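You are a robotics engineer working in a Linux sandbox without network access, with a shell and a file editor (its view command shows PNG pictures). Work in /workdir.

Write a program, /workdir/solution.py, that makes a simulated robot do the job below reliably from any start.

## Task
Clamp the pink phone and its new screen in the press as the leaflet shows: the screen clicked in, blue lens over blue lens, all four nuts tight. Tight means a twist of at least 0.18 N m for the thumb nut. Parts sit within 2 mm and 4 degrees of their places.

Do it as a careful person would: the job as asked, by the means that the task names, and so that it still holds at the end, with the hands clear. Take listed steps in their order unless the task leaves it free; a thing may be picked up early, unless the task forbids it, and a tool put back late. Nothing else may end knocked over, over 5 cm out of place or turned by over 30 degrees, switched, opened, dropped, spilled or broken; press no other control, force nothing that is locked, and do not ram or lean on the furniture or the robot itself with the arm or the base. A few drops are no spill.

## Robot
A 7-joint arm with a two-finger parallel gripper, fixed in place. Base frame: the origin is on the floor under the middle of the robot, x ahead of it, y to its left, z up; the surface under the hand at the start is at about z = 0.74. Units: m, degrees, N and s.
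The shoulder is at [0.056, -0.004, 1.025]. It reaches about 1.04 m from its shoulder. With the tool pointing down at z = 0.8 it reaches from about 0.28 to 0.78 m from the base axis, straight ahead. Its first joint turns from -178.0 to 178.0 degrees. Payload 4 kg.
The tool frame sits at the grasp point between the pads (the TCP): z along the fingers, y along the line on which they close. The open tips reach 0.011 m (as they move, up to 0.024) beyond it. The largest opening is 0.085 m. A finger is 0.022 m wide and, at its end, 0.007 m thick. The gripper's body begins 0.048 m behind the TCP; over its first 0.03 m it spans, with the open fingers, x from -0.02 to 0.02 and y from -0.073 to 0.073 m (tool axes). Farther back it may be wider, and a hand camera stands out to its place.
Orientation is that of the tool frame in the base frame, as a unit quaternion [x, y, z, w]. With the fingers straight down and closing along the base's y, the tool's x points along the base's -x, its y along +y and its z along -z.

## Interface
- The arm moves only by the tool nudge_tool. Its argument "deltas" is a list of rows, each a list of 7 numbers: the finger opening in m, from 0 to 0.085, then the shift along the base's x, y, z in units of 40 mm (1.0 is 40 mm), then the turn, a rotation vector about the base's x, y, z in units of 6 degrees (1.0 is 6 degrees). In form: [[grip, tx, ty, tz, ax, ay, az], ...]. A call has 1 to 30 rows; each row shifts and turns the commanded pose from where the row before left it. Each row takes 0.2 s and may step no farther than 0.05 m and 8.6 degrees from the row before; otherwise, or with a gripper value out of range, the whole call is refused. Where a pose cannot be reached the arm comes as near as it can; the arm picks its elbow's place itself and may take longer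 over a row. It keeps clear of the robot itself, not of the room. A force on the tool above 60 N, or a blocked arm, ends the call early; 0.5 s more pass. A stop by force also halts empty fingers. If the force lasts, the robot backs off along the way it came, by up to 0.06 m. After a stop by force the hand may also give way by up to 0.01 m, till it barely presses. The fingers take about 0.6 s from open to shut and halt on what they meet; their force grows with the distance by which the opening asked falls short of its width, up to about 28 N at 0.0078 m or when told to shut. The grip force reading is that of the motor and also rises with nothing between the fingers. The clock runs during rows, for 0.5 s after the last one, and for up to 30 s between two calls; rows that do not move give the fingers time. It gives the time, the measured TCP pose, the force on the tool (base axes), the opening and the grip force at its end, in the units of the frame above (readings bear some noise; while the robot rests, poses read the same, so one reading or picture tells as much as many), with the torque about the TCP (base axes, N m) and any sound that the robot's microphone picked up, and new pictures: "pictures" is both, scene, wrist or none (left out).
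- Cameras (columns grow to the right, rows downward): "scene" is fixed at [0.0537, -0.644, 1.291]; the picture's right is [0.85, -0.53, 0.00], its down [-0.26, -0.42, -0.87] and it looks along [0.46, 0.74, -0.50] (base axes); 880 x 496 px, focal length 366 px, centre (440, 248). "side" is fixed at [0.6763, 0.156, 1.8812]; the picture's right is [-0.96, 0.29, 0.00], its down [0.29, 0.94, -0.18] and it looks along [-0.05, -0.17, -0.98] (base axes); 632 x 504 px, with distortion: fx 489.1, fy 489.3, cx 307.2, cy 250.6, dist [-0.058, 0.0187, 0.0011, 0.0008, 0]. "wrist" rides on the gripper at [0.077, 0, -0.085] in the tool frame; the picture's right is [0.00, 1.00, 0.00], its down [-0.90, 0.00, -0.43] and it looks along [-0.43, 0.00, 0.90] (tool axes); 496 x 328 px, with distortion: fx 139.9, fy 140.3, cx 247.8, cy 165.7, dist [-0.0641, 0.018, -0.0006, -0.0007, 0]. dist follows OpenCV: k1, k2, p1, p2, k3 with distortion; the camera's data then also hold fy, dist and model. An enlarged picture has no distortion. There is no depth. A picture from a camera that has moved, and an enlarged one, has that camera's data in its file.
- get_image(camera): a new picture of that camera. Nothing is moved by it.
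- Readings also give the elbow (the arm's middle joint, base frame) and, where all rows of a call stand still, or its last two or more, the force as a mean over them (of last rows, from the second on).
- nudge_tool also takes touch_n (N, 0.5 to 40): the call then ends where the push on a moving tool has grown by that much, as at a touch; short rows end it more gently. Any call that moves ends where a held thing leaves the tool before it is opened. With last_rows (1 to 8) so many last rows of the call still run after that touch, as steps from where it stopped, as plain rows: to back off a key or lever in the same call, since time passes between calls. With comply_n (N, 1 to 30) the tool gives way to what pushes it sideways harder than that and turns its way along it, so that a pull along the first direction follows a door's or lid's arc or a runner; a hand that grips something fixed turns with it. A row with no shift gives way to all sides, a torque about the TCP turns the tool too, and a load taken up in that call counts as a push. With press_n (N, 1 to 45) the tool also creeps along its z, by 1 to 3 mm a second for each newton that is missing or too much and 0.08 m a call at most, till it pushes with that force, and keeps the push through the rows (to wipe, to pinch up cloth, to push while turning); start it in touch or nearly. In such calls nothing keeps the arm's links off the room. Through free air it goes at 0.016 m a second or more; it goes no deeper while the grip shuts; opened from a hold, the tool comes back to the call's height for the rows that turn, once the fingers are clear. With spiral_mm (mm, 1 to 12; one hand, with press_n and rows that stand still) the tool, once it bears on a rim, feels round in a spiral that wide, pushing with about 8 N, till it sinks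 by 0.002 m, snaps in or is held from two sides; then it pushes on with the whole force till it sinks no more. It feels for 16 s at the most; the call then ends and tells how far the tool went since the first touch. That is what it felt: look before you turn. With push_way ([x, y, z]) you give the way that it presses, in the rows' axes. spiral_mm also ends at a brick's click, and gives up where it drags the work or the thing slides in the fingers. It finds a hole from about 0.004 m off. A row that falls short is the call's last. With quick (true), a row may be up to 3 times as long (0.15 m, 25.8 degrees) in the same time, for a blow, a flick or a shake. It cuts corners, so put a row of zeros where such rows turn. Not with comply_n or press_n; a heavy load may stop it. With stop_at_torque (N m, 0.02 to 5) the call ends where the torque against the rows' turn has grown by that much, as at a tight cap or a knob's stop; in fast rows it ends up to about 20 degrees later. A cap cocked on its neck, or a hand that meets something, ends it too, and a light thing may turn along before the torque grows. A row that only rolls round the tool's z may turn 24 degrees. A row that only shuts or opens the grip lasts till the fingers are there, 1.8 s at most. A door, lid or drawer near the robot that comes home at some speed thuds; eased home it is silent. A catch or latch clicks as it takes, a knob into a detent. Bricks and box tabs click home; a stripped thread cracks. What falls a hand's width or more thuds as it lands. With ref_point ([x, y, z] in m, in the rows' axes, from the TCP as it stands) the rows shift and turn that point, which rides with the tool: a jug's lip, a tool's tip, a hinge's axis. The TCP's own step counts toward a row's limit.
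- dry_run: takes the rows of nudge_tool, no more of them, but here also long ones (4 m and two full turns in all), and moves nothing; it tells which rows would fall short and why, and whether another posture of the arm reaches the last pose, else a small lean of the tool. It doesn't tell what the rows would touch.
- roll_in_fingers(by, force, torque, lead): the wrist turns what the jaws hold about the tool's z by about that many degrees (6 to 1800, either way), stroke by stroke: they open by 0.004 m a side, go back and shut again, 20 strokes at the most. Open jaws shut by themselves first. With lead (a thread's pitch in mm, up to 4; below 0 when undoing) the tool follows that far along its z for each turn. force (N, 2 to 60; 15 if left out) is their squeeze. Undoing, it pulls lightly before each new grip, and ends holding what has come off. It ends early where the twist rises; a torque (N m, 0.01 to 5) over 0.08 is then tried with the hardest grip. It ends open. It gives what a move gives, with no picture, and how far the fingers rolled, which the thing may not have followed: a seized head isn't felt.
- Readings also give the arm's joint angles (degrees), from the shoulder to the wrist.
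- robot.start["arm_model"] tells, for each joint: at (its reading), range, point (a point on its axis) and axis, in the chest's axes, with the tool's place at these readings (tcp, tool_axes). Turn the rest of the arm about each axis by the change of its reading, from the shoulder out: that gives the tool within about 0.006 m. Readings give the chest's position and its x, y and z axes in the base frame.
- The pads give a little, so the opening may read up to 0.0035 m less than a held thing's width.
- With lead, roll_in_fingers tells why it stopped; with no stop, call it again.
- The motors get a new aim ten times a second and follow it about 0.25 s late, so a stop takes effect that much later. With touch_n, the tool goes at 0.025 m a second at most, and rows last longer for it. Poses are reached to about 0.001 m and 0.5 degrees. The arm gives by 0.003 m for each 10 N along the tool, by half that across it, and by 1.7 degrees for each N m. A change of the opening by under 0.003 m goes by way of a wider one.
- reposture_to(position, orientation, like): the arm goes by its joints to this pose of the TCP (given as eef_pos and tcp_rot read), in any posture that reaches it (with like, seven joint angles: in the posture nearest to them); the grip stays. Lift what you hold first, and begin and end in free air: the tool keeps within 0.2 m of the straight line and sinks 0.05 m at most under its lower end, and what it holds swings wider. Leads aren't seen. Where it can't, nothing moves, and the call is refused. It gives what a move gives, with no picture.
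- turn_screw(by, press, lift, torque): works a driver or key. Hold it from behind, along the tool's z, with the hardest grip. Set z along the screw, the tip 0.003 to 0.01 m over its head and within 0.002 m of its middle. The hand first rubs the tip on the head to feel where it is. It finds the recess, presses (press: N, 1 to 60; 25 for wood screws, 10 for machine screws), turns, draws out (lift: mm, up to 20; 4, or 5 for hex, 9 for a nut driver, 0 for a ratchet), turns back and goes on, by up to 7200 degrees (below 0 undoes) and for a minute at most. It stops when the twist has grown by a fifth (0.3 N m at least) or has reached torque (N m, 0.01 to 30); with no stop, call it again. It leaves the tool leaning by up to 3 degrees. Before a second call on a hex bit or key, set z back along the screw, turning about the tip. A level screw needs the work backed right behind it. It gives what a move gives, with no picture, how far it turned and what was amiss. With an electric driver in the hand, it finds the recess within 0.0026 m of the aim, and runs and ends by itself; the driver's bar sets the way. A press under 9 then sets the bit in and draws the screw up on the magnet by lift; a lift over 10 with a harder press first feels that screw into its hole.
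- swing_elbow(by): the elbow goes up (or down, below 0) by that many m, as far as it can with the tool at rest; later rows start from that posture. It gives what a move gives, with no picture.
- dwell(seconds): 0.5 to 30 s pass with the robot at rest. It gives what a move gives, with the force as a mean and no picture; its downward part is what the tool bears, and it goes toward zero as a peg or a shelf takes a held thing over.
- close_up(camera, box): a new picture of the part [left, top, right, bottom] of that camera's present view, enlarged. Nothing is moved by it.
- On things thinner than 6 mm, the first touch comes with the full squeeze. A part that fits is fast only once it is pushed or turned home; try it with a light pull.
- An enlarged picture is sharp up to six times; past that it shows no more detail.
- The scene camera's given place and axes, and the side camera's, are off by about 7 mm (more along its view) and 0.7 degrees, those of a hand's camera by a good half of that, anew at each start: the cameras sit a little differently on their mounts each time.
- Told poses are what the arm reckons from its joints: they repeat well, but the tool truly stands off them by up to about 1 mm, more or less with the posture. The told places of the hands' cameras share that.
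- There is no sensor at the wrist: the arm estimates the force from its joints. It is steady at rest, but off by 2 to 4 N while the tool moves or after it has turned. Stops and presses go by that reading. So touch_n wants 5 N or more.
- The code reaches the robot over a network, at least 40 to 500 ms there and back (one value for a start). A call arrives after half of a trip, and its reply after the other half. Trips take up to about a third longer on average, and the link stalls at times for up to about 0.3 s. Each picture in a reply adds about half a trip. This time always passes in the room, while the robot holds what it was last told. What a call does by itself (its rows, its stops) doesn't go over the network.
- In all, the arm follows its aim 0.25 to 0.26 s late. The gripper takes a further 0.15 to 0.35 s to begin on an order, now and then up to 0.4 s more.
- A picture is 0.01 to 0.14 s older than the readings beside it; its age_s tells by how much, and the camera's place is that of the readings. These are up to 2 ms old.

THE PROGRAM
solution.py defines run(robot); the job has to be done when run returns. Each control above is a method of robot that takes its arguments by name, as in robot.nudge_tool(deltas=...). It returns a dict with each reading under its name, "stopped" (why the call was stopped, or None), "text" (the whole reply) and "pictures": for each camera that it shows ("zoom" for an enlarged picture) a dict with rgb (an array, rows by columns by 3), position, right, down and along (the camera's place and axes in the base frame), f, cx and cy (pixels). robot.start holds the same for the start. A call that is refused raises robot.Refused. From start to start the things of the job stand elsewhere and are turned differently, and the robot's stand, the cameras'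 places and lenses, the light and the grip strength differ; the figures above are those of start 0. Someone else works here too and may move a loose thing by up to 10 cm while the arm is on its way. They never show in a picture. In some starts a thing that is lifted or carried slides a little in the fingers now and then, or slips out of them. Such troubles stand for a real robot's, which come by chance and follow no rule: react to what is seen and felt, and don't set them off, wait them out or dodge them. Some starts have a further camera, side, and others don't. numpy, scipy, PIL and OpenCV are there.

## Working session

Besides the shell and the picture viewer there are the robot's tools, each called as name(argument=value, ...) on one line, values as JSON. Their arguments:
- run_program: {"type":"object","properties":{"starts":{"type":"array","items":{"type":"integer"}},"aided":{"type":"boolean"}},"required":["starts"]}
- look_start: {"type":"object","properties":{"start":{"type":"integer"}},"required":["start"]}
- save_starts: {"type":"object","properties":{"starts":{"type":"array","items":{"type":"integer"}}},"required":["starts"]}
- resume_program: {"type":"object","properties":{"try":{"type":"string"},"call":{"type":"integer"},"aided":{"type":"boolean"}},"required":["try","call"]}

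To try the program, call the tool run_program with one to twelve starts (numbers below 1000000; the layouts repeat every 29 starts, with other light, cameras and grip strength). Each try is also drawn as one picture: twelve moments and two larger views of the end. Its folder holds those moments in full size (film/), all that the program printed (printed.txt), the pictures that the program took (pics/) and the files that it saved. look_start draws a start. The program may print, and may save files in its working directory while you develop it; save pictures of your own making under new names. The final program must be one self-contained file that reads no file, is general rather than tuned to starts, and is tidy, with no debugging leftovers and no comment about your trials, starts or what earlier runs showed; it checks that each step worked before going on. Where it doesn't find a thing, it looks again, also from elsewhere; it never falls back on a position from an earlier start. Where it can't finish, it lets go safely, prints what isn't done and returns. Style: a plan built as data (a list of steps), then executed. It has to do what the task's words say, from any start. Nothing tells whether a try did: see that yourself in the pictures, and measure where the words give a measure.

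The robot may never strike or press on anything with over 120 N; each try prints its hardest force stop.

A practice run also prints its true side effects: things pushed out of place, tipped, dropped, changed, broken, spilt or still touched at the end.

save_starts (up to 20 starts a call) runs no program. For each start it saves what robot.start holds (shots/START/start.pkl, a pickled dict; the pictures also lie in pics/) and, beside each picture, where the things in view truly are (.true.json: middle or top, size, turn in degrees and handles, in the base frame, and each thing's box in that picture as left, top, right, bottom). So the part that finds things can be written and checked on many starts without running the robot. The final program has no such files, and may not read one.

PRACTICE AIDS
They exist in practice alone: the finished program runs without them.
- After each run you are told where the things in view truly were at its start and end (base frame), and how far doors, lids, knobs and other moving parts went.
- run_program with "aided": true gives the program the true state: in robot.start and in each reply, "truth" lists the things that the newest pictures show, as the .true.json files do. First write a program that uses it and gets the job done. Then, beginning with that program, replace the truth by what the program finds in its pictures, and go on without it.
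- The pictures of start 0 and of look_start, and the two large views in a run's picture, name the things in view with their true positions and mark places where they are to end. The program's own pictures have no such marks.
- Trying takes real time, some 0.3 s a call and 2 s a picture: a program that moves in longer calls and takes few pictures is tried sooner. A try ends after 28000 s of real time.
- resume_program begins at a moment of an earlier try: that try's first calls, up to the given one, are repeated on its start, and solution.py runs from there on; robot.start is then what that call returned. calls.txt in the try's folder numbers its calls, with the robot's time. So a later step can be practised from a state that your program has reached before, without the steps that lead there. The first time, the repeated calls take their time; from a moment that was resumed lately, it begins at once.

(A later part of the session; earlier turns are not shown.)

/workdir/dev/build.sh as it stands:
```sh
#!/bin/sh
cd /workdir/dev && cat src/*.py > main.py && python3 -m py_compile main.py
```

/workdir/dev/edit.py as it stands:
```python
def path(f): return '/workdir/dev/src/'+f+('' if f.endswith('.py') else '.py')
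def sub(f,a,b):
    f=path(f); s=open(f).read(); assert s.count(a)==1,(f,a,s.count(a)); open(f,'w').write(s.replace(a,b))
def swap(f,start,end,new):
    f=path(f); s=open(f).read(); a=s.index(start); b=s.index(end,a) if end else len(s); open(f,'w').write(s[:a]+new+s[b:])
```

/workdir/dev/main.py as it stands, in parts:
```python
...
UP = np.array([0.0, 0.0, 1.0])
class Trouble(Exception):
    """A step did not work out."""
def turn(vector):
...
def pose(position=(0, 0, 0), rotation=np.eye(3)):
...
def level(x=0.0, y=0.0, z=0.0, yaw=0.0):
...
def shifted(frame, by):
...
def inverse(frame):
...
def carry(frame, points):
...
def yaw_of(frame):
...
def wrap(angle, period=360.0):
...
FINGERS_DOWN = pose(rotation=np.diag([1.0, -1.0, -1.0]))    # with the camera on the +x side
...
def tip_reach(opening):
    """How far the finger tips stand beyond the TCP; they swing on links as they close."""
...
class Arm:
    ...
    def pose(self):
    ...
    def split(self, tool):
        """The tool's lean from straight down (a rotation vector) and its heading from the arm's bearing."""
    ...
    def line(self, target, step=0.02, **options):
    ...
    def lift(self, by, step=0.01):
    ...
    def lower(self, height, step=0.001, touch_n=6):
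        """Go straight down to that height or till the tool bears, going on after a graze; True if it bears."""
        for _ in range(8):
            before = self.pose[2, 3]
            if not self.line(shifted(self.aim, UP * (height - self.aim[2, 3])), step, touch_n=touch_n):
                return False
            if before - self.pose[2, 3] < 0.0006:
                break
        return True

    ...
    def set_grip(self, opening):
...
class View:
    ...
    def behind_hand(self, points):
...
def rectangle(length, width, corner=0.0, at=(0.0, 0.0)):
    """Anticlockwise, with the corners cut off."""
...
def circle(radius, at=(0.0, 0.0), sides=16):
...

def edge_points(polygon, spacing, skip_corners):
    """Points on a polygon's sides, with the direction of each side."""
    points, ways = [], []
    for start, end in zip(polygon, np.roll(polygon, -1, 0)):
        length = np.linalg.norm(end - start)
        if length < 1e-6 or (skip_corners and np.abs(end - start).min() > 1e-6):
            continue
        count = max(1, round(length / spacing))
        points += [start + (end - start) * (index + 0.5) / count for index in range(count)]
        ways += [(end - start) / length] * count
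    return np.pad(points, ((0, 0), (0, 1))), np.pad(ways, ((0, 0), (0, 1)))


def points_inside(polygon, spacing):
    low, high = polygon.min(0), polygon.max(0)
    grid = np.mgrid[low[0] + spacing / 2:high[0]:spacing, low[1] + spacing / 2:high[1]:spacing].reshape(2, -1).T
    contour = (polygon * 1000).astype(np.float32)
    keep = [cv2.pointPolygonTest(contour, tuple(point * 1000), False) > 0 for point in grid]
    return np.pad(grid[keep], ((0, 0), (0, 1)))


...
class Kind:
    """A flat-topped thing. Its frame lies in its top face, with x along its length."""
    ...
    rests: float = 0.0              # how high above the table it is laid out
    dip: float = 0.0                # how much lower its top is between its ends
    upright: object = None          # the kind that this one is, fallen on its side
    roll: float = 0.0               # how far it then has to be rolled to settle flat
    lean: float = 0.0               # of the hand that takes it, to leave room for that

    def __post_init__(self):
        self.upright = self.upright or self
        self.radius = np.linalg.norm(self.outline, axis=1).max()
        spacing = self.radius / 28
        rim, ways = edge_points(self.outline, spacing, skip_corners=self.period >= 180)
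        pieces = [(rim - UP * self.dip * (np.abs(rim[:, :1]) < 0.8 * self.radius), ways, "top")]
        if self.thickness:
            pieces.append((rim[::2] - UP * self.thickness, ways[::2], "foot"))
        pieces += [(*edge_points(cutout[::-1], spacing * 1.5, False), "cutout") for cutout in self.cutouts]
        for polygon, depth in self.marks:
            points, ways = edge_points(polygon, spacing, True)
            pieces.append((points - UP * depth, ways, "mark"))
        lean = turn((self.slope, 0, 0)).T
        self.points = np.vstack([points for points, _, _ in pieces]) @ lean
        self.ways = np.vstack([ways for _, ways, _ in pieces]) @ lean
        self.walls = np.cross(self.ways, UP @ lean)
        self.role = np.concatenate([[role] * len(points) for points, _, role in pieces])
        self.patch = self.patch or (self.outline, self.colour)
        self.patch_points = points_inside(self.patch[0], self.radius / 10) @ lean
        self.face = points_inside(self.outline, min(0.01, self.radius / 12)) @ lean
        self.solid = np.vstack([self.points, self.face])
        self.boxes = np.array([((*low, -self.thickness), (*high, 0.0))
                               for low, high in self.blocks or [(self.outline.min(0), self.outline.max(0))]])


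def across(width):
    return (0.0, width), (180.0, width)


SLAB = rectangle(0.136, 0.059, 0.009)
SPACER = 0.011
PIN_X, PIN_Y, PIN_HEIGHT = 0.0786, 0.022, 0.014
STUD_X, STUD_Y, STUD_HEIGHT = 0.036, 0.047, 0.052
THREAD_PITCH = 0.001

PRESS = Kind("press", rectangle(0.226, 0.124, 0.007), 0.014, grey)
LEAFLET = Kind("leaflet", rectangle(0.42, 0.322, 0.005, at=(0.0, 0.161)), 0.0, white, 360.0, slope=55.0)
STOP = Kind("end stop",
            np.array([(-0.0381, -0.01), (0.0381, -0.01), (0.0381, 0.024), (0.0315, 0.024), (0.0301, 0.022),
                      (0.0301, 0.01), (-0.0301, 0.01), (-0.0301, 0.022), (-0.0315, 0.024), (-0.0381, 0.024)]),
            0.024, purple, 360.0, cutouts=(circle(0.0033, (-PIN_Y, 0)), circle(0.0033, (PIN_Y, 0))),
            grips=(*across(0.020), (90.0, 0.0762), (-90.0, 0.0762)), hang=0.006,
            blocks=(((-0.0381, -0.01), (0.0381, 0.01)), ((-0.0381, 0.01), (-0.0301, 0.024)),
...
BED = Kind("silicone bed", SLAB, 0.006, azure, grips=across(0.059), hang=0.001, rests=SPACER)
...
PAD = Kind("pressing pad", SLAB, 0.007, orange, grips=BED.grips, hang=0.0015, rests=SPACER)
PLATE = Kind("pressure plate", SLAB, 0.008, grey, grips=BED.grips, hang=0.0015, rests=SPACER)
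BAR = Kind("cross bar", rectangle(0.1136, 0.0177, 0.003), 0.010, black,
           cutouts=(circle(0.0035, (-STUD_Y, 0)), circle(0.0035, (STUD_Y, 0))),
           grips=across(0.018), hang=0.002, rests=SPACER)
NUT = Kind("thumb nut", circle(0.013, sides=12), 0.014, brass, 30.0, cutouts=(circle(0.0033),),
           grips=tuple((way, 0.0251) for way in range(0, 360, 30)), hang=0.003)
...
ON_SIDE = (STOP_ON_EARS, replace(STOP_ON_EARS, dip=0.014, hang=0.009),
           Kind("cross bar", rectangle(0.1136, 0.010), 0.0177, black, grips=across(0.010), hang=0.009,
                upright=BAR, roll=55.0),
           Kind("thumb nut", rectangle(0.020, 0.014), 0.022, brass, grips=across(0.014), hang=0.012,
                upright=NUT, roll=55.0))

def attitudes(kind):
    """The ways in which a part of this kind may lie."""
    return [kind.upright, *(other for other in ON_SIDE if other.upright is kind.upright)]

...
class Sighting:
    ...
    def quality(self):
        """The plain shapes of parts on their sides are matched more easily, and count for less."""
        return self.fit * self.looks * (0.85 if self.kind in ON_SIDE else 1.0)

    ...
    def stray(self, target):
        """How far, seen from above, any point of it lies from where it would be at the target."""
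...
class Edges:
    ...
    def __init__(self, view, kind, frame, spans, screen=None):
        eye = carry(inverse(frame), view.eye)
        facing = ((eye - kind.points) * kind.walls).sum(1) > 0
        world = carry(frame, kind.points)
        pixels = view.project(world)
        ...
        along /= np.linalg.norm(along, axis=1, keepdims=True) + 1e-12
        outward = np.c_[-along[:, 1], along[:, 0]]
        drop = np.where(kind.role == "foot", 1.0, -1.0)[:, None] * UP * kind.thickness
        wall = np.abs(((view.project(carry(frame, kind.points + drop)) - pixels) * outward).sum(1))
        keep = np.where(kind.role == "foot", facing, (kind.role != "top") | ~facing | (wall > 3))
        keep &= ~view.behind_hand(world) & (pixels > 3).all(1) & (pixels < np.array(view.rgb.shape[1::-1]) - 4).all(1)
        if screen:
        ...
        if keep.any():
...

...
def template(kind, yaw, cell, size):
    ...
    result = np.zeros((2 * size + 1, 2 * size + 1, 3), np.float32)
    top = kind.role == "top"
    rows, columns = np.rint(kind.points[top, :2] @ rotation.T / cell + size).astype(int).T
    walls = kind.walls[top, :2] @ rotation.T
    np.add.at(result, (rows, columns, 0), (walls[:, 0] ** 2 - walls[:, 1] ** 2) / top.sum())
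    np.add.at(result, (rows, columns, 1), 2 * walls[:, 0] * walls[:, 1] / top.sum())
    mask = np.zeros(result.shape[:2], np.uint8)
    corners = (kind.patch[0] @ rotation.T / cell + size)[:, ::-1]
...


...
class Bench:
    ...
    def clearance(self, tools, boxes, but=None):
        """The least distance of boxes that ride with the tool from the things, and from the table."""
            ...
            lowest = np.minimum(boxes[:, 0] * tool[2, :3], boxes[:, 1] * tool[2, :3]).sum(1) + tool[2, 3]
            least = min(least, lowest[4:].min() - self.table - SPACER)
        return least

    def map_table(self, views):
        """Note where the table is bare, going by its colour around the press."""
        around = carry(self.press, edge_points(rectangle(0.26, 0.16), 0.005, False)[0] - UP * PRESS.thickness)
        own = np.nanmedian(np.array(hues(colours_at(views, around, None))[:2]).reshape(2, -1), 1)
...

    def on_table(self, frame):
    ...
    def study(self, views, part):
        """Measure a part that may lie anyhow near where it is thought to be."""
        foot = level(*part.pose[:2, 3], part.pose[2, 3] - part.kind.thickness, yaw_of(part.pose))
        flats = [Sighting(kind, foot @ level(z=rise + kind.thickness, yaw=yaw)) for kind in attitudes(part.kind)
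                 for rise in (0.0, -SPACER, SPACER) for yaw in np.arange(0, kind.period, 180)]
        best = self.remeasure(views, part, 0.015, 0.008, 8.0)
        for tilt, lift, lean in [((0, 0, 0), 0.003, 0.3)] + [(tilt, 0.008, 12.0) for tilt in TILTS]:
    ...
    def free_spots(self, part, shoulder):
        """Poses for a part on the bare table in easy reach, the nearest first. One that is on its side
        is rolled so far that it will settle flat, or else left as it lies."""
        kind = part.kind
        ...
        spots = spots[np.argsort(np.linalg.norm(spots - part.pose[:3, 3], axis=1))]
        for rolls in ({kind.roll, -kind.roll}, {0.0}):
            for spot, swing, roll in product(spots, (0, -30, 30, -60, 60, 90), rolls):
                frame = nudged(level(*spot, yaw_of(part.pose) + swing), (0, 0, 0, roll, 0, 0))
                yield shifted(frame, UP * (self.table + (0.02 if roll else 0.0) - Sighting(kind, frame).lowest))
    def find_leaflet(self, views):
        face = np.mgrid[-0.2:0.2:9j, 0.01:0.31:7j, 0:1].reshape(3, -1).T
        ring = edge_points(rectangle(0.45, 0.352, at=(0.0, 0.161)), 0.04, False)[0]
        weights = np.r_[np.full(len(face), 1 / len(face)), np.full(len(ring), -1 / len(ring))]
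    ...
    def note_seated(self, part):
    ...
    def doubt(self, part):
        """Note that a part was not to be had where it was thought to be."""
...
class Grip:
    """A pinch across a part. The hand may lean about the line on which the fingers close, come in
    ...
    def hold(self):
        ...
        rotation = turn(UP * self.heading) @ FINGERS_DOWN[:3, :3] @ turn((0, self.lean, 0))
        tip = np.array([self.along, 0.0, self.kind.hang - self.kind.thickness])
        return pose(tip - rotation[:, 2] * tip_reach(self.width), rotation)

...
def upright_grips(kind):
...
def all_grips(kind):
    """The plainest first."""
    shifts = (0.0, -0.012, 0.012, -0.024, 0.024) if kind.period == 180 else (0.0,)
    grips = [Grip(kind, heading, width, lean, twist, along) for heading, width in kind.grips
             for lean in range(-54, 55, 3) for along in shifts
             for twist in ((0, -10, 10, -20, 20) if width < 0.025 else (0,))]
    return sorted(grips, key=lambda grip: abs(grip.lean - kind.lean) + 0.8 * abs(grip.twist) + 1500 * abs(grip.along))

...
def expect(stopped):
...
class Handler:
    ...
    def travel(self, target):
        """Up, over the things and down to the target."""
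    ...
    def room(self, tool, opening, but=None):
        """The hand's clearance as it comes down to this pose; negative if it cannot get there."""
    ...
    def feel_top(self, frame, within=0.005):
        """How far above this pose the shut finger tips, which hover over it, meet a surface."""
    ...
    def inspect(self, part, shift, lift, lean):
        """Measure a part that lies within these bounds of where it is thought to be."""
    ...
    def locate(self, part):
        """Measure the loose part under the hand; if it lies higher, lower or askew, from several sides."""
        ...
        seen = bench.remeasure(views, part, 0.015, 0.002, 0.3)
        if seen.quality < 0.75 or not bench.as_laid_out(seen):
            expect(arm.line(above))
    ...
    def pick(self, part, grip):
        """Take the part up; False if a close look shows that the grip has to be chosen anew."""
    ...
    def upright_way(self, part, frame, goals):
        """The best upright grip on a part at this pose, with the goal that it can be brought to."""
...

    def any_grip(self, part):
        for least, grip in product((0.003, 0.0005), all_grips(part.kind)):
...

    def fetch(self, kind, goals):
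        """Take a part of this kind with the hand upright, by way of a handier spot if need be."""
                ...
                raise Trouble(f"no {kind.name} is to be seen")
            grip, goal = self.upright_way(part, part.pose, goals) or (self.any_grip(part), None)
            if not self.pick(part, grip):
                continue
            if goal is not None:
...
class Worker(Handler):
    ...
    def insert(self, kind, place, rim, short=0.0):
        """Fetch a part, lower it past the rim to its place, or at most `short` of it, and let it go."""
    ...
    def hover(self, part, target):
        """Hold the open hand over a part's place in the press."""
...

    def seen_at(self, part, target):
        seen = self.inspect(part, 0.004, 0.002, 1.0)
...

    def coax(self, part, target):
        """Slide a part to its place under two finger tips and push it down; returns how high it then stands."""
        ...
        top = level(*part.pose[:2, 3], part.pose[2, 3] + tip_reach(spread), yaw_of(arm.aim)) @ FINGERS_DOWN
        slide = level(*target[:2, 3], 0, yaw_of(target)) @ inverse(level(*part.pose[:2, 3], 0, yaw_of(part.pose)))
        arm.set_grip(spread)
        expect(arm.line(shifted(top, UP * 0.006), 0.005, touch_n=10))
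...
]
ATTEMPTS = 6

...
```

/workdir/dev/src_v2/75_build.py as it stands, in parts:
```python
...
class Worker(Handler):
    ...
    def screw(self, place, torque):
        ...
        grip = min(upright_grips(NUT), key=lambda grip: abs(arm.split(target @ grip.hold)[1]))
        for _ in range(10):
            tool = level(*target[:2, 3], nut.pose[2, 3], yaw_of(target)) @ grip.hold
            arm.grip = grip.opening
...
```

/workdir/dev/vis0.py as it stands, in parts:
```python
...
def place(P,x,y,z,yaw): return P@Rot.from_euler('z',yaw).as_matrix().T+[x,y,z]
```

View /tmp/a.png

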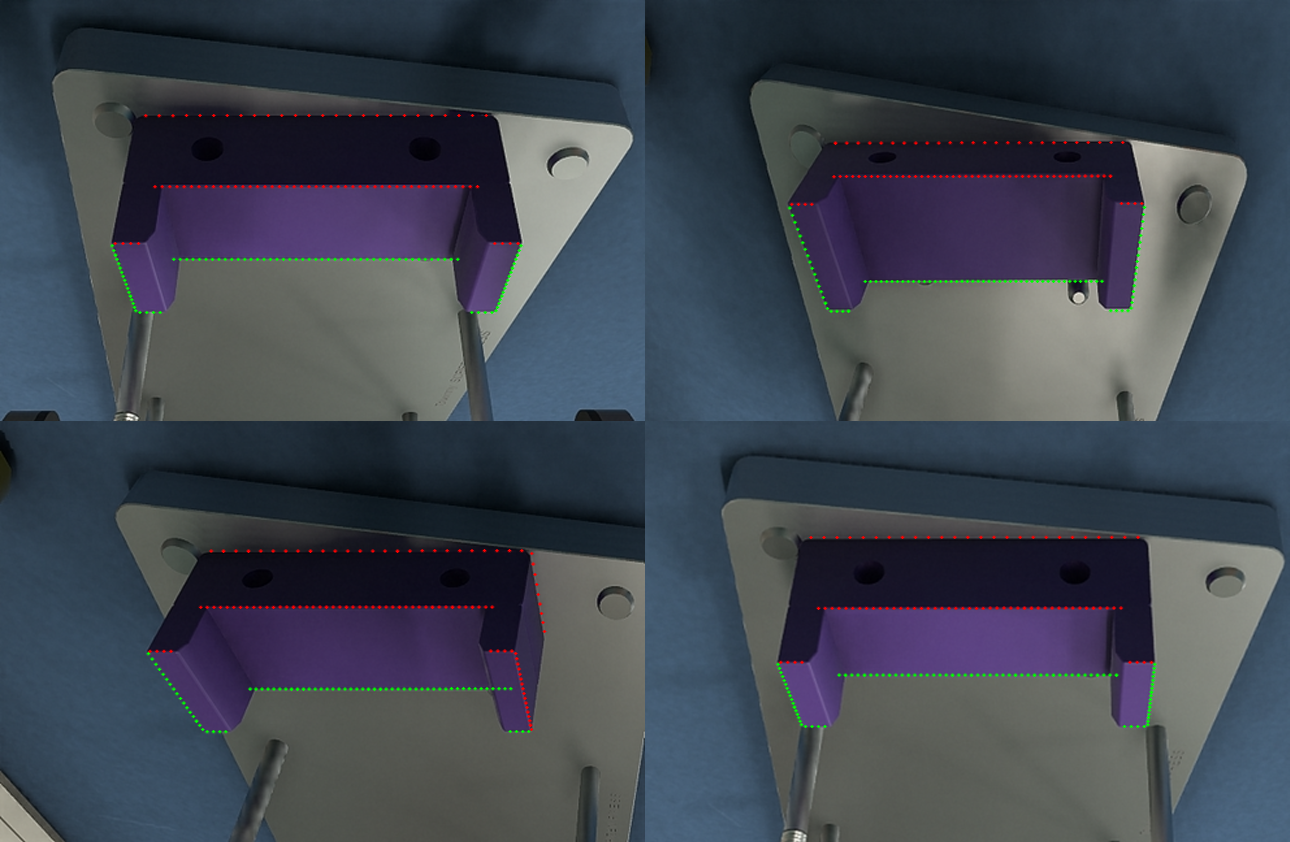

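```bash
cd /workdir/dev; cp -r src src_v4; python3 - <<'E'
from edit import *
# ---- kinds
swap('40_kinds','def edge_points','def points_inside','''def edge_points(polygon, spacing):
    """Points on a polygon's sides, but for a rectangle's cut corners, with the direction of each side."""
    points, ways = [], []
    for start, end in zip(polygon, np.roll(polygon, -1, 0)):
        length = np.linalg.norm(end - start)
        if length < 1e-6 or (len(polygon) == 8 and np.abs(end - start).min() > 1e-6):
            continue
        count = max(1, round(length / spacing))
        points += [start + (end - start) * (index + 0.5) / count for index in range(count)]
        ways += [(end - start) / length] * count
    return np.pad(points, ((0, 0), (0, 1))), np.pad(ways, ((0, 0), (0, 1)))


''')
swap('40_kinds','    dip: float = 0.0','def across','''    dip: float = 0.0                # how much lower its top is between its ends
    upright: object = None          # the kind that this one is, fallen over
    rolls: tuple = (0.0,)           # turns about its x that then bring it a face nearer to upright
    lean: float = 0.0               # of the hand that takes it, to leave room for such a turn

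    def __post_init__(self):
        self.upright = self.upright or self
        self.radius = np.linalg.norm(self.outline, axis=1).max()
        self.patch = self.patch or (self.outline, self.colour)
        self.boxes = np.array([((*low, -self.thickness), (*high, 0.0))
                               for low, high in self.blocks or [(self.outline.min(0), self.outline.max(0))]])
        edges, tilt = self.edges(self.radius / 28), turn((self.slope, 0, 0)).T
        points, ways, lids, roles = zip(*edges)
        counts = [len(piece) for piece in points]
        self.points, self.ways = np.vstack(points) @ tilt, np.vstack(ways) @ tilt
        self.lids, self.role = np.repeat(lids, counts, 0) @ tilt, np.repeat(roles, counts)
        self.walls = np.cross(self.ways, self.lids)
        self.patch_points = self.on_top(points_inside(self.patch[0], self.radius / 10)) @ tilt
        self.face = points_inside(self.outline, min(0.01, self.radius / 12)) @ tilt
        self.solid = np.vstack([self.points, self.face])

    def on_top(self, points):
        return points - UP * self.dip * (np.abs(points[:, :1]) < 0.8 * self.radius)

    def edges(self, spacing):
        """For each edge: its points, their directions, the normal of the face that it bounds, and its role."""
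        rim, ways = edge_points(self.outline, spacing)
        edges = [(self.on_top(rim), ways, UP, "top")]
        if self.thickness:
            edges.append((rim[::2] - UP * self.thickness, ways[::2], UP, "foot"))
        edges += [(*edge_points(cutout[::-1], spacing * 1.5), UP, "cutout") for cutout in self.cutouts]
        for polygon, depth in self.marks:
            points, ways = edge_points(polygon, spacing)
            edges.append((points - UP * depth, ways, UP, "mark"))
        return edges


class Wheel(Kind):
    """A nut that stands on the rim of its head, with its collar towards +y."""

    def edges(self, spacing):
        rim, ways = edge_points(NUT.outline, spacing)
        ends = [pose((0, side * NUT_HEAD / 2, -self.thickness / 2), turn((-90 * side, 0, 0))) for side in (-1, 1)]
        return [(carry(end, rim), ways @ end[:3, :3].T, end[:3, 2], "round") for end in ends]


''')
sub('40_kinds','THREAD_PITCH = 0.001\n','THREAD_PITCH = 0.001\nNUT_HEAD, NUT_COLLAR, NUT_WIDTH = 0.009, 0.005, 0.0251\n')
swap('40_kinds','NUT = Kind(','def attitudes','''NUT = Kind("thumb nut", circle(0.013, sides=12), NUT_HEAD + NUT_COLLAR, brass, 30.0, cutouts=(circle(0.0033),),
           grips=tuple((way, NUT_WIDTH) for way in range(0, 360, 30)), hang=0.003)

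STOP_ON_EARS = Kind("end stop", rectangle(0.0762, 0.024), 0.034, purple, grips=(*STOP.grips[2:], *across(0.024)),
                    hang=0.02, upright=STOP, rolls=(75.0, -75.0), lean=-30.0)
STOP_ON_BACK = replace(STOP_ON_EARS, dip=0.014, hang=0.009)
BAR_ON_EDGE = Kind("cross bar", rectangle(0.1136, 0.010), 0.0177, black, grips=across(0.010), hang=0.009,
                   upright=BAR, rolls=(55.0, -55.0))
NUT_ON_HEAD = replace(NUT, thickness=NUT_HEAD, cutouts=(), marks=((circle(0.0033)[::-1], -NUT_COLLAR),),
                      grips=NUT.grips[3::6] + NUT.grips[::6], rolls=(80.0, -80.0), lean=-30.0)
NUT_ON_RIM = Wheel("thumb nut", rectangle(NUT_WIDTH, NUT.thickness, at=(0, NUT_COLLAR / 2)), NUT_WIDTH, brass, 360.0,
                   patch=(rectangle(0.011, 0.003, at=(0, 0.008)), brass), dip=NUT_WIDTH / 2,
                   grips=((-90.0, NUT_WIDTH), (90.0, NUT_WIDTH)), hang=0.007, upright=NUT, rolls=(-75.0,), lean=-24.0)
FALLEN = (STOP_ON_EARS, STOP_ON_BACK, BAR_ON_EDGE, NUT_ON_HEAD, NUT_ON_RIM)


''')
sub('40_kinds','other for other in ON_SIDE if','other for other in FALLEN if')
# ---- fit
sub('50_fit','''        """The plain shapes of parts on their sides are matched more easily, and count for less."""
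        return self.fit * self.looks * (0.85 if self.kind in ON_SIDE else 1.0)''','''        """The plain shapes of parts on their sides are matched more easily, and count for less."""
        return self.fit * self.looks * (0.85 if self.kind in FALLEN and not self.kind.marks else 1.0)''')
sub('50_fit','''        facing = ((eye - kind.points) * kind.walls).sum(1) > 0
''','''        facing, upper = (((eye - kind.points) * normals).sum(1) > 0 for normals in (kind.walls, kind.lids))
''')
sub('50_fit','''        outward = np.c_[-along[:, 1], along[:, 0]]
''','''        outward = np.c_[-along[:, 1], along[:, 0]] * np.where(upper, 1, -1)[:, None]
''')
sub('50_fit','''        keep &= ~view.behind_hand(world)''','''        keep &= (kind.role != "round") | (facing != upper)
        keep &= ~view.behind_hand(world)''')
sub('50_fit','''    top = kind.role == "top"
    rows, columns = np.rint(kind.points[top, :2] @ rotation.T / cell + size).astype(int).T
    walls = kind.walls[top, :2] @ rotation.T
    np.add.at(result, (rows, columns, 0), (walls[:, 0] ** 2 - walls[:, 1] ** 2) / top.sum())
    np.add.at(result, (rows, columns, 1), 2 * walls[:, 0] * walls[:, 1] / top.sum())
''','''    points, ways = (values[:, :2] @ rotation.T for values in kind.rim)
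    rows, columns = np.rint(points / cell + size).astype(int).T
    np.add.at(result, (rows, columns, 0), (ways[:, 1] ** 2 - ways[:, 0] ** 2) / len(ways))
    np.add.at(result, (rows, columns, 1), -2 * ways[:, 0] * ways[:, 1] / len(ways))
''')
sub('40_kinds','''        edges, tilt = self.edges(self.radius / 28), turn((self.slope, 0, 0)).T
        points, ways, lids, roles = zip(*edges)
        counts = [len(piece) for piece in points]
''','''        self.rim = edge_points(self.outline, self.radius / 28)
        points, ways, lids, roles = zip(*self.edges(self.radius / 28))
        counts, tilt = [len(piece) for piece in points], turn((self.slope, 0, 0)).T
''')
sub('40_kinds','''        rim, ways = edge_points(self.outline, spacing)
        edges = [''','''        rim, ways = self.rim
        edges = [''')
# ---- bench
sub('60_bench','rectangle(0.26, 0.16), 0.005, False)','rectangle(0.26, 0.16), 0.005)')
sub('60_bench','at=(0.0, 0.161)), 0.04, False)','at=(0.0, 0.161)), 0.04)')
sub('60_bench','lowest[4:].min() - self.table','lowest[4:].min(initial=9.0) - self.table')
sub('60_bench','''        foot = level(*part.pose[:2, 3], part.pose[2, 3] - part.kind.thickness, yaw_of(part.pose))
        flats = [Sighting(kind, foot @ level(z=rise + kind.thickness, yaw=yaw)) for kind in attitudes(part.kind)
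                 for rise in (0.0, -SPACER, SPACER) for yaw in np.arange(0, kind.period, 180)]
''','''        feet = {max(self.table, part.pose[2, 3] - part.kind.thickness + rise) for rise in (0.0, -SPACER, SPACER)}
        flats = [Sighting(kind, level(*part.pose[:2, 3], foot + kind.thickness, yaw_of(part.pose) + yaw))
                 for kind in attitudes(part.kind) for foot in feet
                 for yaw in np.arange(0, kind.period, 30 if kind is NUT_ON_RIM else 180)]
''')
sub('60_bench','''        for rolls in ({kind.roll, -kind.roll}, {0.0}):
            for spot, swing, roll in product(spots, (0, -30, 30, -60, 60, 90), rolls):
''','''        for rolls, swings in ((kind.rolls, (0, -30, 30, -60, 60, 90, -90)), ((0.0,), (90, -90, 45, -45, 0))):
            for spot, swing, roll in product(spots, swings, rolls):
''')
sub('60_bench','''One that is on its side
        is rolled so far that it will settle flat, or else left as it lies."""''','''One that has fallen over
        is rolled so far that it will settle on its next face, or else only turned to lie another way."""''')
# ---- grips
sub('65_grip','''        tip = np.array([self.along, 0.0, self.kind.hang - self.kind.thickness])
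''','''        corner = 0.014 * np.sin(np.radians(self.lean)) * (self.kind is NUT_ON_HEAD)     # keeps the low corner on it
        tip = turn(UP * self.heading) @ (self.along + corner, 0.0, self.kind.hang - self.kind.thickness)
''')
sub('65_grip','''    shifts = (0.0, -0.012, 0.012, -0.024, 0.024) if kind.period == 180 else (0.0,)
    grips = [Grip(kind, heading, width, lean, twist, along) for heading, width in kind.grips
             for lean in range(-54, 55, 3) for along in shifts
''','''    grips = [Grip(kind, heading, width, lean, twist, along) for heading, width in kind.grips
             for lean in range(-54, 55, 3)
             for along in ((0.0, -0.012, 0.012, -0.024, 0.024) if kind.period == 180 and width < 0.07 else (0.0,))
''')
# ---- handling
sub('70_work','if seen.quality < 0.75 or not','if seen.quality < (0.95 if part.kind is NUT else 0.75) or not')
swap('70_work','    def any_grip','    def fetch','''    def any_grip(self, part, least):
        """The plainest grip that leaves the hand so much clearance."""
        return next((grip for grip in all_grips(part.kind)
                     if self.room(grip.tool(part.pose, self.bench.table), grip.opening, part) > least), None)

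    def way_out(self, part):
        """The shortest free slide that brings a part on the table to where the fingers fit round it."""
        bench, boxes = self.bench, part.kind.boxes + ((0.0015, 0.0015, 0.0), (-0.0015, -0.0015, 0.01))
        least = min(0.003, bench.clearance([part.pose], boxes, part)) * 0.9
        if part.lowest > bench.table + SPACER or not least:
            return None
        for distance, way in product((0.012, 0.02, 0.035, 0.06, 0.1), range(0, 360, 15)):
            slide = distance * turn(UP * way)[:, 0]
            path = [shifted(part.pose, share * slide) for share in np.linspace(0.1, 1, 10)]
            if bench.on_table(path[-1]) and bench.clearance(path, boxes, part) > least and any(
                    self.room(grip.tool(path[-1], bench.table), grip.opening, part) > 0.006
                    for grip in upright_grips(part.kind)):
                return slide
        return None

    def drag_clear(self, part):
        """Slide a part that is hemmed in clear, under the shut finger tips; False if that cannot be done."""
        arm, slide = self.arm, self.way_out(part)
        tool = max((level(*part.pose[:2, 3], part.pose[2, 3] + tip_reach(0.0), yaw_of(part.pose) + yaw) @ FINGERS_DOWN
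                    for yaw in (0, 180, 90, -90)), key=lambda tool: min(0.006, self.room(tool, 0.0, part)))
        if slide is None or self.room(tool, 0.0, part) < 0.002:
            return False
        arm.grip = 0.04
        self.travel(shifted(tool, UP * 0.035))
        self.locate(part)
        tool[:3, 3] = part.pose[:3, 3] + UP * tip_reach(0.0)
        arm.set_grip(0.0)
        expect(arm.line(shifted(tool, UP * 0.008), 0.005, touch_n=10))
        if arm.lower(tool[2, 3] - 0.008):
            arm.lift(-0.001)
            arm.line(shifted(arm.aim, slide), 0.002)
            part.pose = shifted(part.pose, (arm.pose - tool)[:3, 3] * (1, 1, 0))
        arm.lift(0.03, 0.005)
        arm.aim = arm.pose
        return True

''')
sub('70_work','''            grip, goal = self.upright_way(part, part.pose, goals) or (self.any_grip(part), None)
            if not self.pick(part, grip):
''','''            grip, goal = self.upright_way(part, part.pose, goals) or (self.any_grip(part, 0.003), None)
            if not grip and self.drag_clear(part):
                continue
            grip = grip or self.any_grip(part, 0.0005)
            if not grip:
                self.blocked = []
                bench.doubt(part)
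                raise Trouble(f"the {kind.name} cannot be reached")
            if not self.pick(part, grip):
''')
sub('70_work','for _ in range(8):\n            part = min(','for _ in range(10):\n            part = min(')
# ---- steps
swap('75_build','    def seen_at','    def coax','''    def seen_near(self, part, target, within):
        """Measure a part under the hand; True if it lies that near the target."""
        seen = self.inspect(part, 0.004, 0.002, 1.0)
        if seen.outline * seen.looks < 0.3:
            return False
        part.pose = seen.pose
        return seen.stray(target) < within

    def lies_home(self, part, target, slack):
        """Whether a part is seen in its place and felt to stand no higher than by the slack.
        A slab that has only caught on an end stop is slid off it."""
        for beyond in (0.0, 0.001, -0.001, 0.002, -0.002):
            if not self.seen_near(part, target, 0.008):
                break
            if part.stray(target) < 0.004 and self.feel_top(target, 0.012) < slack:
                return True
            if part.kind not in (PAD, PLATE):
                break
            self.coax(part, target @ level(beyond))
        return False

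    def seat(self, kind, place, rim):
        """Put a part in its place, unless it has fallen there."""
        bench = self.bench
        target, slack = bench.press @ place, min(0.002, (rim - place[2, 3] + kind.thickness) / 3)
        part = next((part for part in bench.loose if part.kind is kind and part.stray(target) < 0.008), None)
        if part:
            self.hover(part, target)
        if not (part and self.lies_home(part, target, slack)):
            part = self.insert(kind, place, rim)
            if not (self.lies_home(part, target, slack) if kind in (BED, PAD, PLATE)
                    else self.seen_near(part, target, 0.004)):
                raise Trouble(f"the {kind.name} does not sit in its place")
        part.pose = target
        bench.note_seated(part)

''')
sub('75_build','''        slide = level(*target[:2, 3], 0, yaw_of(target)) @ inverse(level(*part.pose[:2, 3], 0, yaw_of(part.pose)))
''','''        slide = level(*target[:2, 3], 0, wrap(yaw_of(target) - yaw_of(part.pose), 180)) @ level(*-part.pose[:2, 3])
''')
sub('80_plan','ATTEMPTS = 6','ATTEMPTS = 8')
E
sed -i 's/ON_SIDE/FALLEN/g; s/'"'seen_at'"'/'"'seen_near','lies_home','drag_clear'"'/' harness.py; sh build.sh; grep -n "ON_SIDE\|\.roll\b" src/*.py; awk 'length>120 {print FILENAME": "FNR": "length}' src/*.py
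python3 - <<'E'
import glob,re,collections
# does the descent in insert() always end in a touch?
C=collections.Counter()
for f in sorted(glob.glob('/workdir/runs/02[567]*/trace.txt')):
    L=open(f).read().split('\n'); step=''
    for i,l in enumerate(L):
        if l.startswith('== '): step=l[3:].split(' ',1)[1][:14]
        if l.startswith(' > let_go') and 'touch=6' in L[i-1] and any('line_up' in x for x in L[i-22:i]):
            C[step,'TOUCH' in L[i-1]]+=1
            if 'TOUCH' not in L[i-1]: print(f.split('/')[3],step,L[i-2][:80],'|',L[i-1][:80])
print(sorted(C.items()))
E
```

```text
src/40_kinds.py:62:    for start, end in zip(polygon, np.roll(polygon, -1, 0)):
src/50_fit.py:78:        inner, outer = np.roll(tint, 3, 1), np.roll(tint, -3, 1)
025_start29 set the second 177 nudge delta=20 touch=6 t=278.2 p=[0.6399,0.0488,0.7839] F=[-0.9,-1.3,1.4] w= | 178 nudge delta=4 touch=6 t=279.6 p=[0.64,0.0489,0.7837] F=[-1.2,-0.3,4.4] w=0.0
025_start29 lay in the bed 438 nudge delta=30 touch=6 t=623.9 p=[0.6397,-0.0298,0.7733] F=[-0.3,-1.4,0.8] w | 439 nudge delta=4 touch=6 t=625.3 p=[0.6398,-0.0298,0.7732] F=[-1.7,-0.1,5.3] w=
025_start29 lay on the pla 644 nudge delta=8 touch=6 t=893.4 p=[0.6401,-0.0292,0.7958] F=[1.0,-0.4,0.5] w=0 | 645 nudge delta=4 touch=6 t=894.8 p=[0.6403,-0.0292,0.7955] F=[-1.3,0.9,4.2] w=0
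025_start30 set the first  128 nudge delta=20 touch=6 t=215.9 p=[0.64,0.0914,0.7838] F=[1.3,0.8,0.0] w=0.01 | 129 nudge delta=4 touch=6 t=217.3 p=[0.6401,0.0914,0.7837] F=[-2.0,1.5,4.7] w=0.
025_start30 set the second 214 nudge delta=20 touch=6 t=347.6 p=[0.6396,0.2471,0.7737] F=[-0.5,0.3,0.7] w=0 | 215 nudge delta=4 touch=6 t=349.0 p=[0.6399,0.2473,0.7736] F=[-1.4,-0.7,4.9] w=0
025_start30 lay on the pla 864 nudge delta=1 t=1264.6 p=[0.6396,0.1705,0.8029] F=[-0.7,0.2,-1.9] w=0.0589 j | 865 nudge delta=8 touch=6 t=1266.8 p=[0.6405,0.1709,0.7978] F=[-1.0,-0.2,3.1] w=
025_start30 set nut 3 1240 nudge delta=7 touch=6 t=1799.5 p=[0.5932,0.1334,0.8306] F=[1.9,0.3,0.9] w=0 | 1241 nudge delta=5 touch=6 t=1801.0 p=[0.5943,0.1339,0.8265] F=[3.4,-0.5,0.1] w=
025_start30 set nut 3 1397 nudge delta=1 t=1999.0 p=[0.5923,0.1337,0.8401] F=[-0.2,0.0,-0.9] w=0.0243  | 1398 nudge delta=13 touch=6 t=2002.2 p=[0.5928,0.1338,0.8271] F=[0.0,-0.6,-0.6] 
025_start31 lay on the pla 474 nudge delta=8 touch=6 t=875.1 p=[0.6403,0.1702,0.7953] F=[1.4,0.0,2.9] w=0.0 | 475 nudge delta=4 touch=6 t=876.8 p=[0.6405,0.1702,0.7951] F=[-1.9,-0.5,5.5] w=0
025_start31 set the second 551 nudge delta=1 t=1019.1 p=[0.6395,0.2072,0.8324] F=[0.9,-1.3,1.0] w=0.018 j=[ | 552 nudge delta=28 touch=6 t=1025.6 p=[0.6397,0.207,0.809] F=[-1.0,-0.1,3.7] w=0
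025_start32 set the first  112 nudge delta=20 touch=6 t=201.1 p=[0.6401,-0.1082,0.7838] F=[0.0,2.2,0.7] w=0 | 113 nudge delta=4 touch=6 t=202.5 p=[0.6403,-0.1082,0.7835] F=[-1.1,-0.5,5.8] w=
025_start32 set the second 243 nudge delta=20 touch=6 t=390.0 p=[0.6404,0.0481,0.7766] F=[0.0,2.0,1.6] w=0. | 244 nudge delta=4 touch=6 t=391.4 p=[0.6405,0.0481,0.7764] F=[-1.6,0.3,5.6] w=0.
025_start32 lay on the pad 496 nudge delta=15 touch=6 t=757.3 p=[0.6402,-0.0297,0.7893] F=[-0.6,0.2,1.7] w= | 497 nudge delta=4 touch=6 t=758.7 p=[0.6404,-0.0297,0.7891] F=[-1.6,-0.8,5.3] w=
025_start37 set the first  70 nudge delta=20 touch=6 t=121.3 p=[0.6397,0.0919,0.7827] F=[-1.6,-2.1,0.8] w=0 | 71 nudge delta=4 touch=6 t=122.8 p=[0.6396,0.092,0.7826] F=[0.1,-3.1,4.5] w=0.01
025_start37 lay in the bed 202 nudge delta=30 touch=6 t=332.5 p=[0.6386,0.172,0.7733] F=[0.3,0.7,0.4] w=0.0 | 203 nudge delta=4 touch=6 t=333.9 p=[0.6384,0.1719,0.7733] F=[-1.9,-0.6,4.4] w=0
025_start38 lay on the pla 637 nudge delta=8 touch=6 t=1034.3 p=[0.6403,0.0683,0.7958] F=[0.5,0.5,0.4] w=0. | 638 nudge delta=4 touch=6 t=1035.7 p=[0.6406,0.0684,0.7955] F=[-1.2,-1.0,2.7] w=
025_start39 lay on the pla 404 nudge delta=8 touch=6 t=660.7 p=[0.6395,0.17,0.7955] F=[2.5,0.5,0.0] w=0.058 | 405 nudge delta=4 touch=6 t=662.2 p=[0.6394,0.17,0.7954] F=[-0.4,0.2,4.9] w=0.05
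025_start40 set the first  62 nudge delta=20 touch=6 t=120.5 p=[0.6383,0.0419,0.7824] F=[1.2,-0.5,0.5] w=0. | 63 nudge delta=4 touch=6 t=122.0 p=[0.6383,0.042,0.7823] F=[1.4,-1.3,4.8] w=0.01
025_start40 set the second 184 nudge delta=20 touch=6 t=304.9 p=[0.6394,0.1995,0.7856] F=[1.1,-0.3,1.3] w=0 | 185 nudge delta=4 touch=6 t=306.4 p=[0.6394,0.1994,0.7856] F=[1.9,-0.8,5.9] w=0.
025_start40 lay on the pla 519 nudge delta=1 t=832.6 p=[0.6397,0.1203,0.8012] F=[0.9,-0.3,-1.9] w=0.0589 j= | 520 nudge delta=8 touch=6 t=834.8 p=[0.6401,0.1205,0.796] F=[-1.4,-1.2,3.1] w=0.
025_start40 set nut 3 765 nudge delta=1 t=1190.9 p=[0.5929,0.085,0.8385] F=[0.4,-0.6,-0.8] w=0.0259 j= | 766 nudge delta=13 touch=6 t=1194.1 p=[0.594,0.0842,0.8264] F=[3.1,0.7,2.0] w=0.
026_start41 set the first  68 nudge delta=20 touch=6 t=121.9 p=[0.6392,-0.0079,0.7835] F=[3.0,0.2,0.8] w=0. | 69 nudge delta=5 touch=6 t=123.5 p=[0.6392,-0.008,0.7833] F=[0.5,0.2,5.9] w=0.02
026_start42 set the second 183 nudge delta=20 touch=6 t=302.7 p=[0.6394,0.1484,0.7838] F=[-0.1,0.6,0.5] w=0 | 184 nudge delta=4 touch=6 t=304.2 p=[0.6395,0.1485,0.7837] F=[-1.5,0.3,4.7] w=0.
026_start58 set the first  121 nudge delta=20 touch=6 t=204.1 p=[0.6387,-0.1095,0.7836] F=[0.5,-0.5,2.5] w= | 122 nudge delta=4 touch=6 t=205.6 p=[0.6389,-0.1095,0.7834] F=[-1.6,0.6,5.4] w=0
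026_start58 set the second 166 nudge delta=20 touch=6 t=273.7 p=[0.6395,0.0476,0.7845] F=[-0.7,0.4,1.5] w=0 | 167 nudge delta=4 touch=6 t=275.2 p=[0.6395,0.0477,0.7844] F=[-1.7,0.2,5.1] w=0.
026_start58 lay in the bed 192 nudge delta=30 touch=6 t=316.3 p=[0.6396,-0.0307,0.7748] F=[-0.8,-1.4,-0.6]  | 193 nudge delta=4 touch=6 t=317.8 p=[0.6397,-0.0307,0.7747] F=[-1.5,0.5,5.2] w=0
026_start58 lay on the pad 298 nudge delta=15 touch=6 t=461.5 p=[0.6394,-0.0306,0.7898] F=[0.7,0.6,0.5] w=0 | 299 nudge delta=4 touch=6 t=463.0 p=[0.6397,-0.0306,0.7896] F=[-1.6,0.4,5.4] w=0
026_start58 lay on the pla 384 nudge delta=8 touch=6 t=582.1 p=[0.6399,-0.0307,0.7969] F=[-0.2,1.2,0.4] w=0 | 385 nudge delta=4 touch=6 t=583.6 p=[0.64,-0.0307,0.7966] F=[-0.2,1.0,5.5] w=0.0
026_start60 lay on the pad 464 nudge delta=12 touch=6 t=700.1 p=[0.6398,0.1712,0.7909] F=[0.4,-1.4,1.0] w=0 | 465 nudge delta=5 touch=6 t=701.7 p=[0.6401,0.1712,0.7907] F=[-1.0,2.1,3.1] w=0.
026_start60 lay on the pla 845 nudge delta=8 touch=6 t=1297.4 p=[0.6402,0.1715,0.8002] F=[1.4,-0.9,1.7] w=0 | 846 nudge delta=4 touch=6 t=1298.8 p=[0.6405,0.1716,0.7999] F=[-2.3,-0.1,4.7] w=
026_start61 set the first  70 nudge delta=20 touch=6 t=134.4 p=[0.6386,-0.109,0.7822] F=[3.9,1.1,1.4] w=0.0 | 71 nudge delta=4 touch=6 t=136.0 p=[0.6386,-0.109,0.7822] F=[2.6,-0.4,4.9] w=0.0
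026_start61 set the second 183 nudge delta=20 touch=6 t=334.9 p=[0.6395,0.0491,0.7721] F=[1.0,1.3,-0.3] w=0 | 184 nudge delta=4 touch=6 t=336.6 p=[0.6396,0.049,0.7721] F=[0.3,-0.1,4.8] w=0.0
026_start62 lay in the pho 362 nudge delta=1 touch=10 t=602.5 p=[0.6399,0.2201,0.8023] F=[0.3,0.3,1.3] w=0. | 363 nudge delta=24 touch=6 t=607.9 p=[0.64,0.2206,0.7829] F=[-0.4,-1.3,3.8] w=0.
026_start62 lay on the pla 657 nudge delta=1 t=1039.3 p=[0.6393,0.2204,0.8028] F=[-0.9,-1.6,-1.2] w=0.0588  | 658 nudge delta=8 touch=6 t=1041.6 p=[0.6403,0.2205,0.7984] F=[-0.4,0.2,1.9] w=0
026_start63 set the second 142 nudge delta=1 t=242.9 p=[0.6389,0.1993,0.7999] F=[-0.6,-0.3,-1.0] w=0.02 j=[ | 143 nudge delta=20 touch=6 t=247.7 p=[0.6397,0.199,0.7842] F=[1.1,-0.8,4.4] w=0.
026_start63 lay on the pla 528 nudge delta=8 touch=6 t=901.5 p=[0.6405,0.1214,0.7992] F=[-0.8,-0.8,-0.1] w= | 529 nudge delta=4 touch=6 t=903.0 p=[0.6407,0.1213,0.799] F=[-1.3,-0.7,5.4] w=0.
026_start64 set the first  136 nudge delta=20 touch=6 t=249.0 p=[0.6385,-0.008,0.7839] F=[1.3,0.0,0.9] w=0. | 137 nudge delta=4 touch=6 t=250.5 p=[0.6385,-0.008,0.7839] F=[1.5,0.0,3.7] w=0.0
026_start64 screw on nut 4 818 nudge delta=13 touch=6 t=1609.5 p=[0.687,0.1066,0.8273] F=[-0.1,1.4,1.2] w=0 | 819 nudge delta=5 touch=6 t=1611.2 p=[0.6869,0.1066,0.8273] F=[1.2,1.7,4.6] w=0.
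026_start65 lay in the bed 205 nudge delta=30 touch=6 t=327.1 p=[0.6405,0.1704,0.7735] F=[-0.7,0.0,2.6] w=0 | 206 nudge delta=4 touch=6 t=328.6 p=[0.6405,0.1704,0.7734] F=[-0.4,0.5,4.6] w=0.
026_start65 lay on the pad 344 nudge delta=15 touch=6 t=518.3 p=[0.6401,0.1687,0.7973] F=[0.7,1.4,2.1] w=0. | 345 nudge delta=13 touch=6 t=521.6 p=[0.6396,0.169,0.7887] F=[-0.6,-1.6,4.9] w=0
026_start65 lay on the pla 506 nudge delta=8 touch=6 t=771.0 p=[0.6408,0.1704,0.7981] F=[1.0,0.4,2.9] w=0.0 | 507 nudge delta=4 touch=6 t=772.4 p=[0.6411,0.1705,0.7977] F=[-1.3,-0.2,4.6] w=0
026_start66 set the first  67 nudge delta=20 touch=6 t=134.5 p=[0.6395,0.0916,0.7831] F=[0.7,-0.6,1.1] w=0. | 68 nudge delta=4 touch=6 t=136.1 p=[0.6395,0.0916,0.783] F=[1.8,-0.1,4.5] w=0.02
027_start67 set the first  70 nudge delta=20 touch=6 t=142.1 p=[0.6402,-0.0088,0.7735] F=[-0.6,-0.8,2.0] w= | 71 nudge delta=4 touch=6 t=143.7 p=[0.6403,-0.0089,0.7733] F=[-2.2,-0.5,5.1] w=0
027_start67 set the second 115 nudge delta=20 touch=6 t=218.9 p=[0.6407,0.1482,0.7838] F=[-1.1,1.1,2.0] w=0 | 116 nudge delta=3 touch=6 t=220.3 p=[0.6408,0.1483,0.7837] F=[-1.4,-0.3,5.3] w=0
027_start67 lay in the bed 140 nudge delta=30 touch=6 t=259.1 p=[0.6404,0.0684,0.7738] F=[-0.7,-1.1,0.4] w= | 141 nudge delta=4 touch=6 t=260.7 p=[0.6406,0.0684,0.7737] F=[-1.0,-0.4,5.5] w=0
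027_start67 lay in the pho 173 nudge delta=24 touch=6 t=313.5 p=[0.641,0.0685,0.7804] F=[0.1,0.3,2.0] w=0.0 | 174 nudge delta=5 touch=6 t=315.4 p=[0.641,0.0685,0.7802] F=[0.0,0.0,6.1] w=0.05
027_start67 lay on the pla 336 nudge delta=8 touch=6 t=567.5 p=[0.6401,0.0709,0.7974] F=[-0.5,-0.5,-0.6] w= | 337 nudge delta=5 touch=6 t=569.2 p=[0.6402,0.0706,0.7958] F=[-0.4,-0.9,3.4] w=0
027_start69 lay on the pla 702 nudge delta=8 touch=6 t=1285.5 p=[0.6403,0.1224,0.7971] F=[-0.4,2.4,-0.3] w= | 703 nudge delta=4 touch=6 t=1287.2 p=[0.6403,0.1224,0.797] F=[0.3,-0.8,4.5] w=0.
027_start70 set the first  131 nudge delta=20 touch=6 t=249.5 p=[0.6401,-0.0089,0.7848] F=[0.0,-1.1,-1.0] w | 132 nudge delta=4 touch=6 t=251.1 p=[0.6401,-0.0089,0.7846] F=[-2.4,-0.1,5.5] w=
027_start70 lay in the bed 181 nudge delta=30 touch=6 t=331.7 p=[0.6409,0.0702,0.7756] F=[-0.9,0.3,1.3] w=0 | 182 nudge delta=4 touch=6 t=333.4 p=[0.6409,0.0702,0.7753] F=[-2.2,-0.3,3.3] w=0
027_start70 lay on the pad 428 nudge delta=1 t=752.7 p=[0.6402,0.0707,0.802] F=[-0.1,0.4,0.0] w=0.0589 j=[5 | 429 nudge delta=15 touch=6 t=756.6 p=[0.6408,0.0698,0.7903] F=[-1.7,-1.4,3.4] w=
027_start70 lay on the pla 514 nudge delta=8 touch=6 t=886.1 p=[0.6406,0.0692,0.7969] F=[-0.3,-1.9,0.5] w=0 | 515 nudge delta=4 touch=6 t=887.8 p=[0.6407,0.0693,0.7966] F=[-0.1,-1.0,3.9] w=0
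027_start70 set the second 673 nudge delta=28 touch=6 t=1156.5 p=[0.641,0.1059,0.812] F=[0.1,-0.8,3.1] w=0. | 674 nudge delta=5 touch=6 t=1158.4 p=[0.6411,0.1059,0.8116] F=[-2.7,-0.7,5.5] w=
027_start72 set the second 221 nudge delta=15 touch=6 t=426.4 p=[0.6389,0.2484,0.7834] F=[0.3,-0.8,0.7] w=0 | 222 nudge delta=5 touch=6 t=428.2 p=[0.6391,0.2484,0.783] F=[-1.0,-0.8,5.8] w=0.
027_start72 lay on the pla 542 nudge delta=8 touch=6 t=978.5 p=[0.6396,0.1689,0.7961] F=[-0.2,0.7,0.4] w=0. | 543 nudge delta=5 touch=6 t=980.4 p=[0.6392,0.1689,0.7952] F=[-1.0,-0.1,3.7] w=0
027_start87 lay in the pho 211 nudge delta=24 touch=6 t=335.9 p=[0.6397,-0.0307,0.7808] F=[0.8,-1.3,2.5] w= | 212 nudge delta=5 touch=6 t=337.5 p=[0.64,-0.0307,0.7807] F=[0.1,-1.4,4.6] w=0.0
027_start88 lay on the pla 442 nudge delta=8 touch=6 t=679.6 p=[0.6412,0.1712,0.7971] F=[0.0,0.0,1.0] w=0.0 | 443 nudge delta=4 touch=6 t=681.1 p=[0.6412,0.1711,0.7968] F=[-0.9,0.7,3.8] w=0.
027_start89 set the first  308 nudge delta=20 touch=6 t=503.6 p=[0.6408,0.0916,0.7834] F=[0.0,-1.0,1.6] w=0 | 309 nudge delta=4 touch=6 t=505.1 p=[0.6408,0.0915,0.7834] F=[-2.0,0.3,5.1] w=0.
027_start89 set the second 422 nudge delta=20 touch=6 t=666.8 p=[0.6398,0.2489,0.784] F=[3.3,-1.8,0.4] w=0. | 423 nudge delta=4 touch=6 t=668.2 p=[0.6398,0.2489,0.7839] F=[2.0,0.7,5.3] w=0.0
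027_start90 set the first  209 nudge delta=1 t=337.5 p=[0.6402,-0.1089,0.7999] F=[1.0,-0.7,-0.8] w=0.02 j=[ | 210 nudge delta=20 touch=6 t=342.1 p=[0.6401,-0.1087,0.7826] F=[-0.9,0.4,4.9] w=
027_start90 set nut 1 650 nudge delta=13 touch=6 t=996.4 p=[0.6872,-0.0659,0.8254] F=[-0.2,0.6,0.7] w= | 651 nudge delta=5 touch=6 t=998.0 p=[0.6871,-0.0659,0.8254] F=[0.5,1.3,5.8] w=0.
027_start91 lay on the pla 423 nudge delta=1 touch=10 t=620.9 p=[0.6399,0.2207,0.8026] F=[0.3,-0.4,-1.8] w= | 424 nudge delta=8 touch=6 t=623.0 p=[0.6404,0.2209,0.798] F=[0.5,0.7,3.0] w=0.05
[(('click in the s', True), 22), (('lay in the bed', False), 6), (('lay in the bed', True), 23), (('lay in the pho', False), 3), (('lay in the pho', True), 22), (('lay on the pad', False), 5), (('lay on the pad', True), 22), (('lay on the pla', False), 17), (('lay on the pla', True), 19), (('screw on nut 1', True), 7), (('screw on nut 2', True), 9), (('screw on nut 3', True), 7), (('screw on nut 4', False), 1), (('screw on nut 4', True), 8), (('set nut 1', False), 1), (('set nut 1', True), 11), (('set nut 2', True), 10), (('set nut 3', False), 3), (('set nut 3', True), 6), (('set nut 4', True), 7), (('set the first ', False), 13), (('set the first ', True), 37), (('set the second', False), 13), (('set the second', True), 26)]
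```

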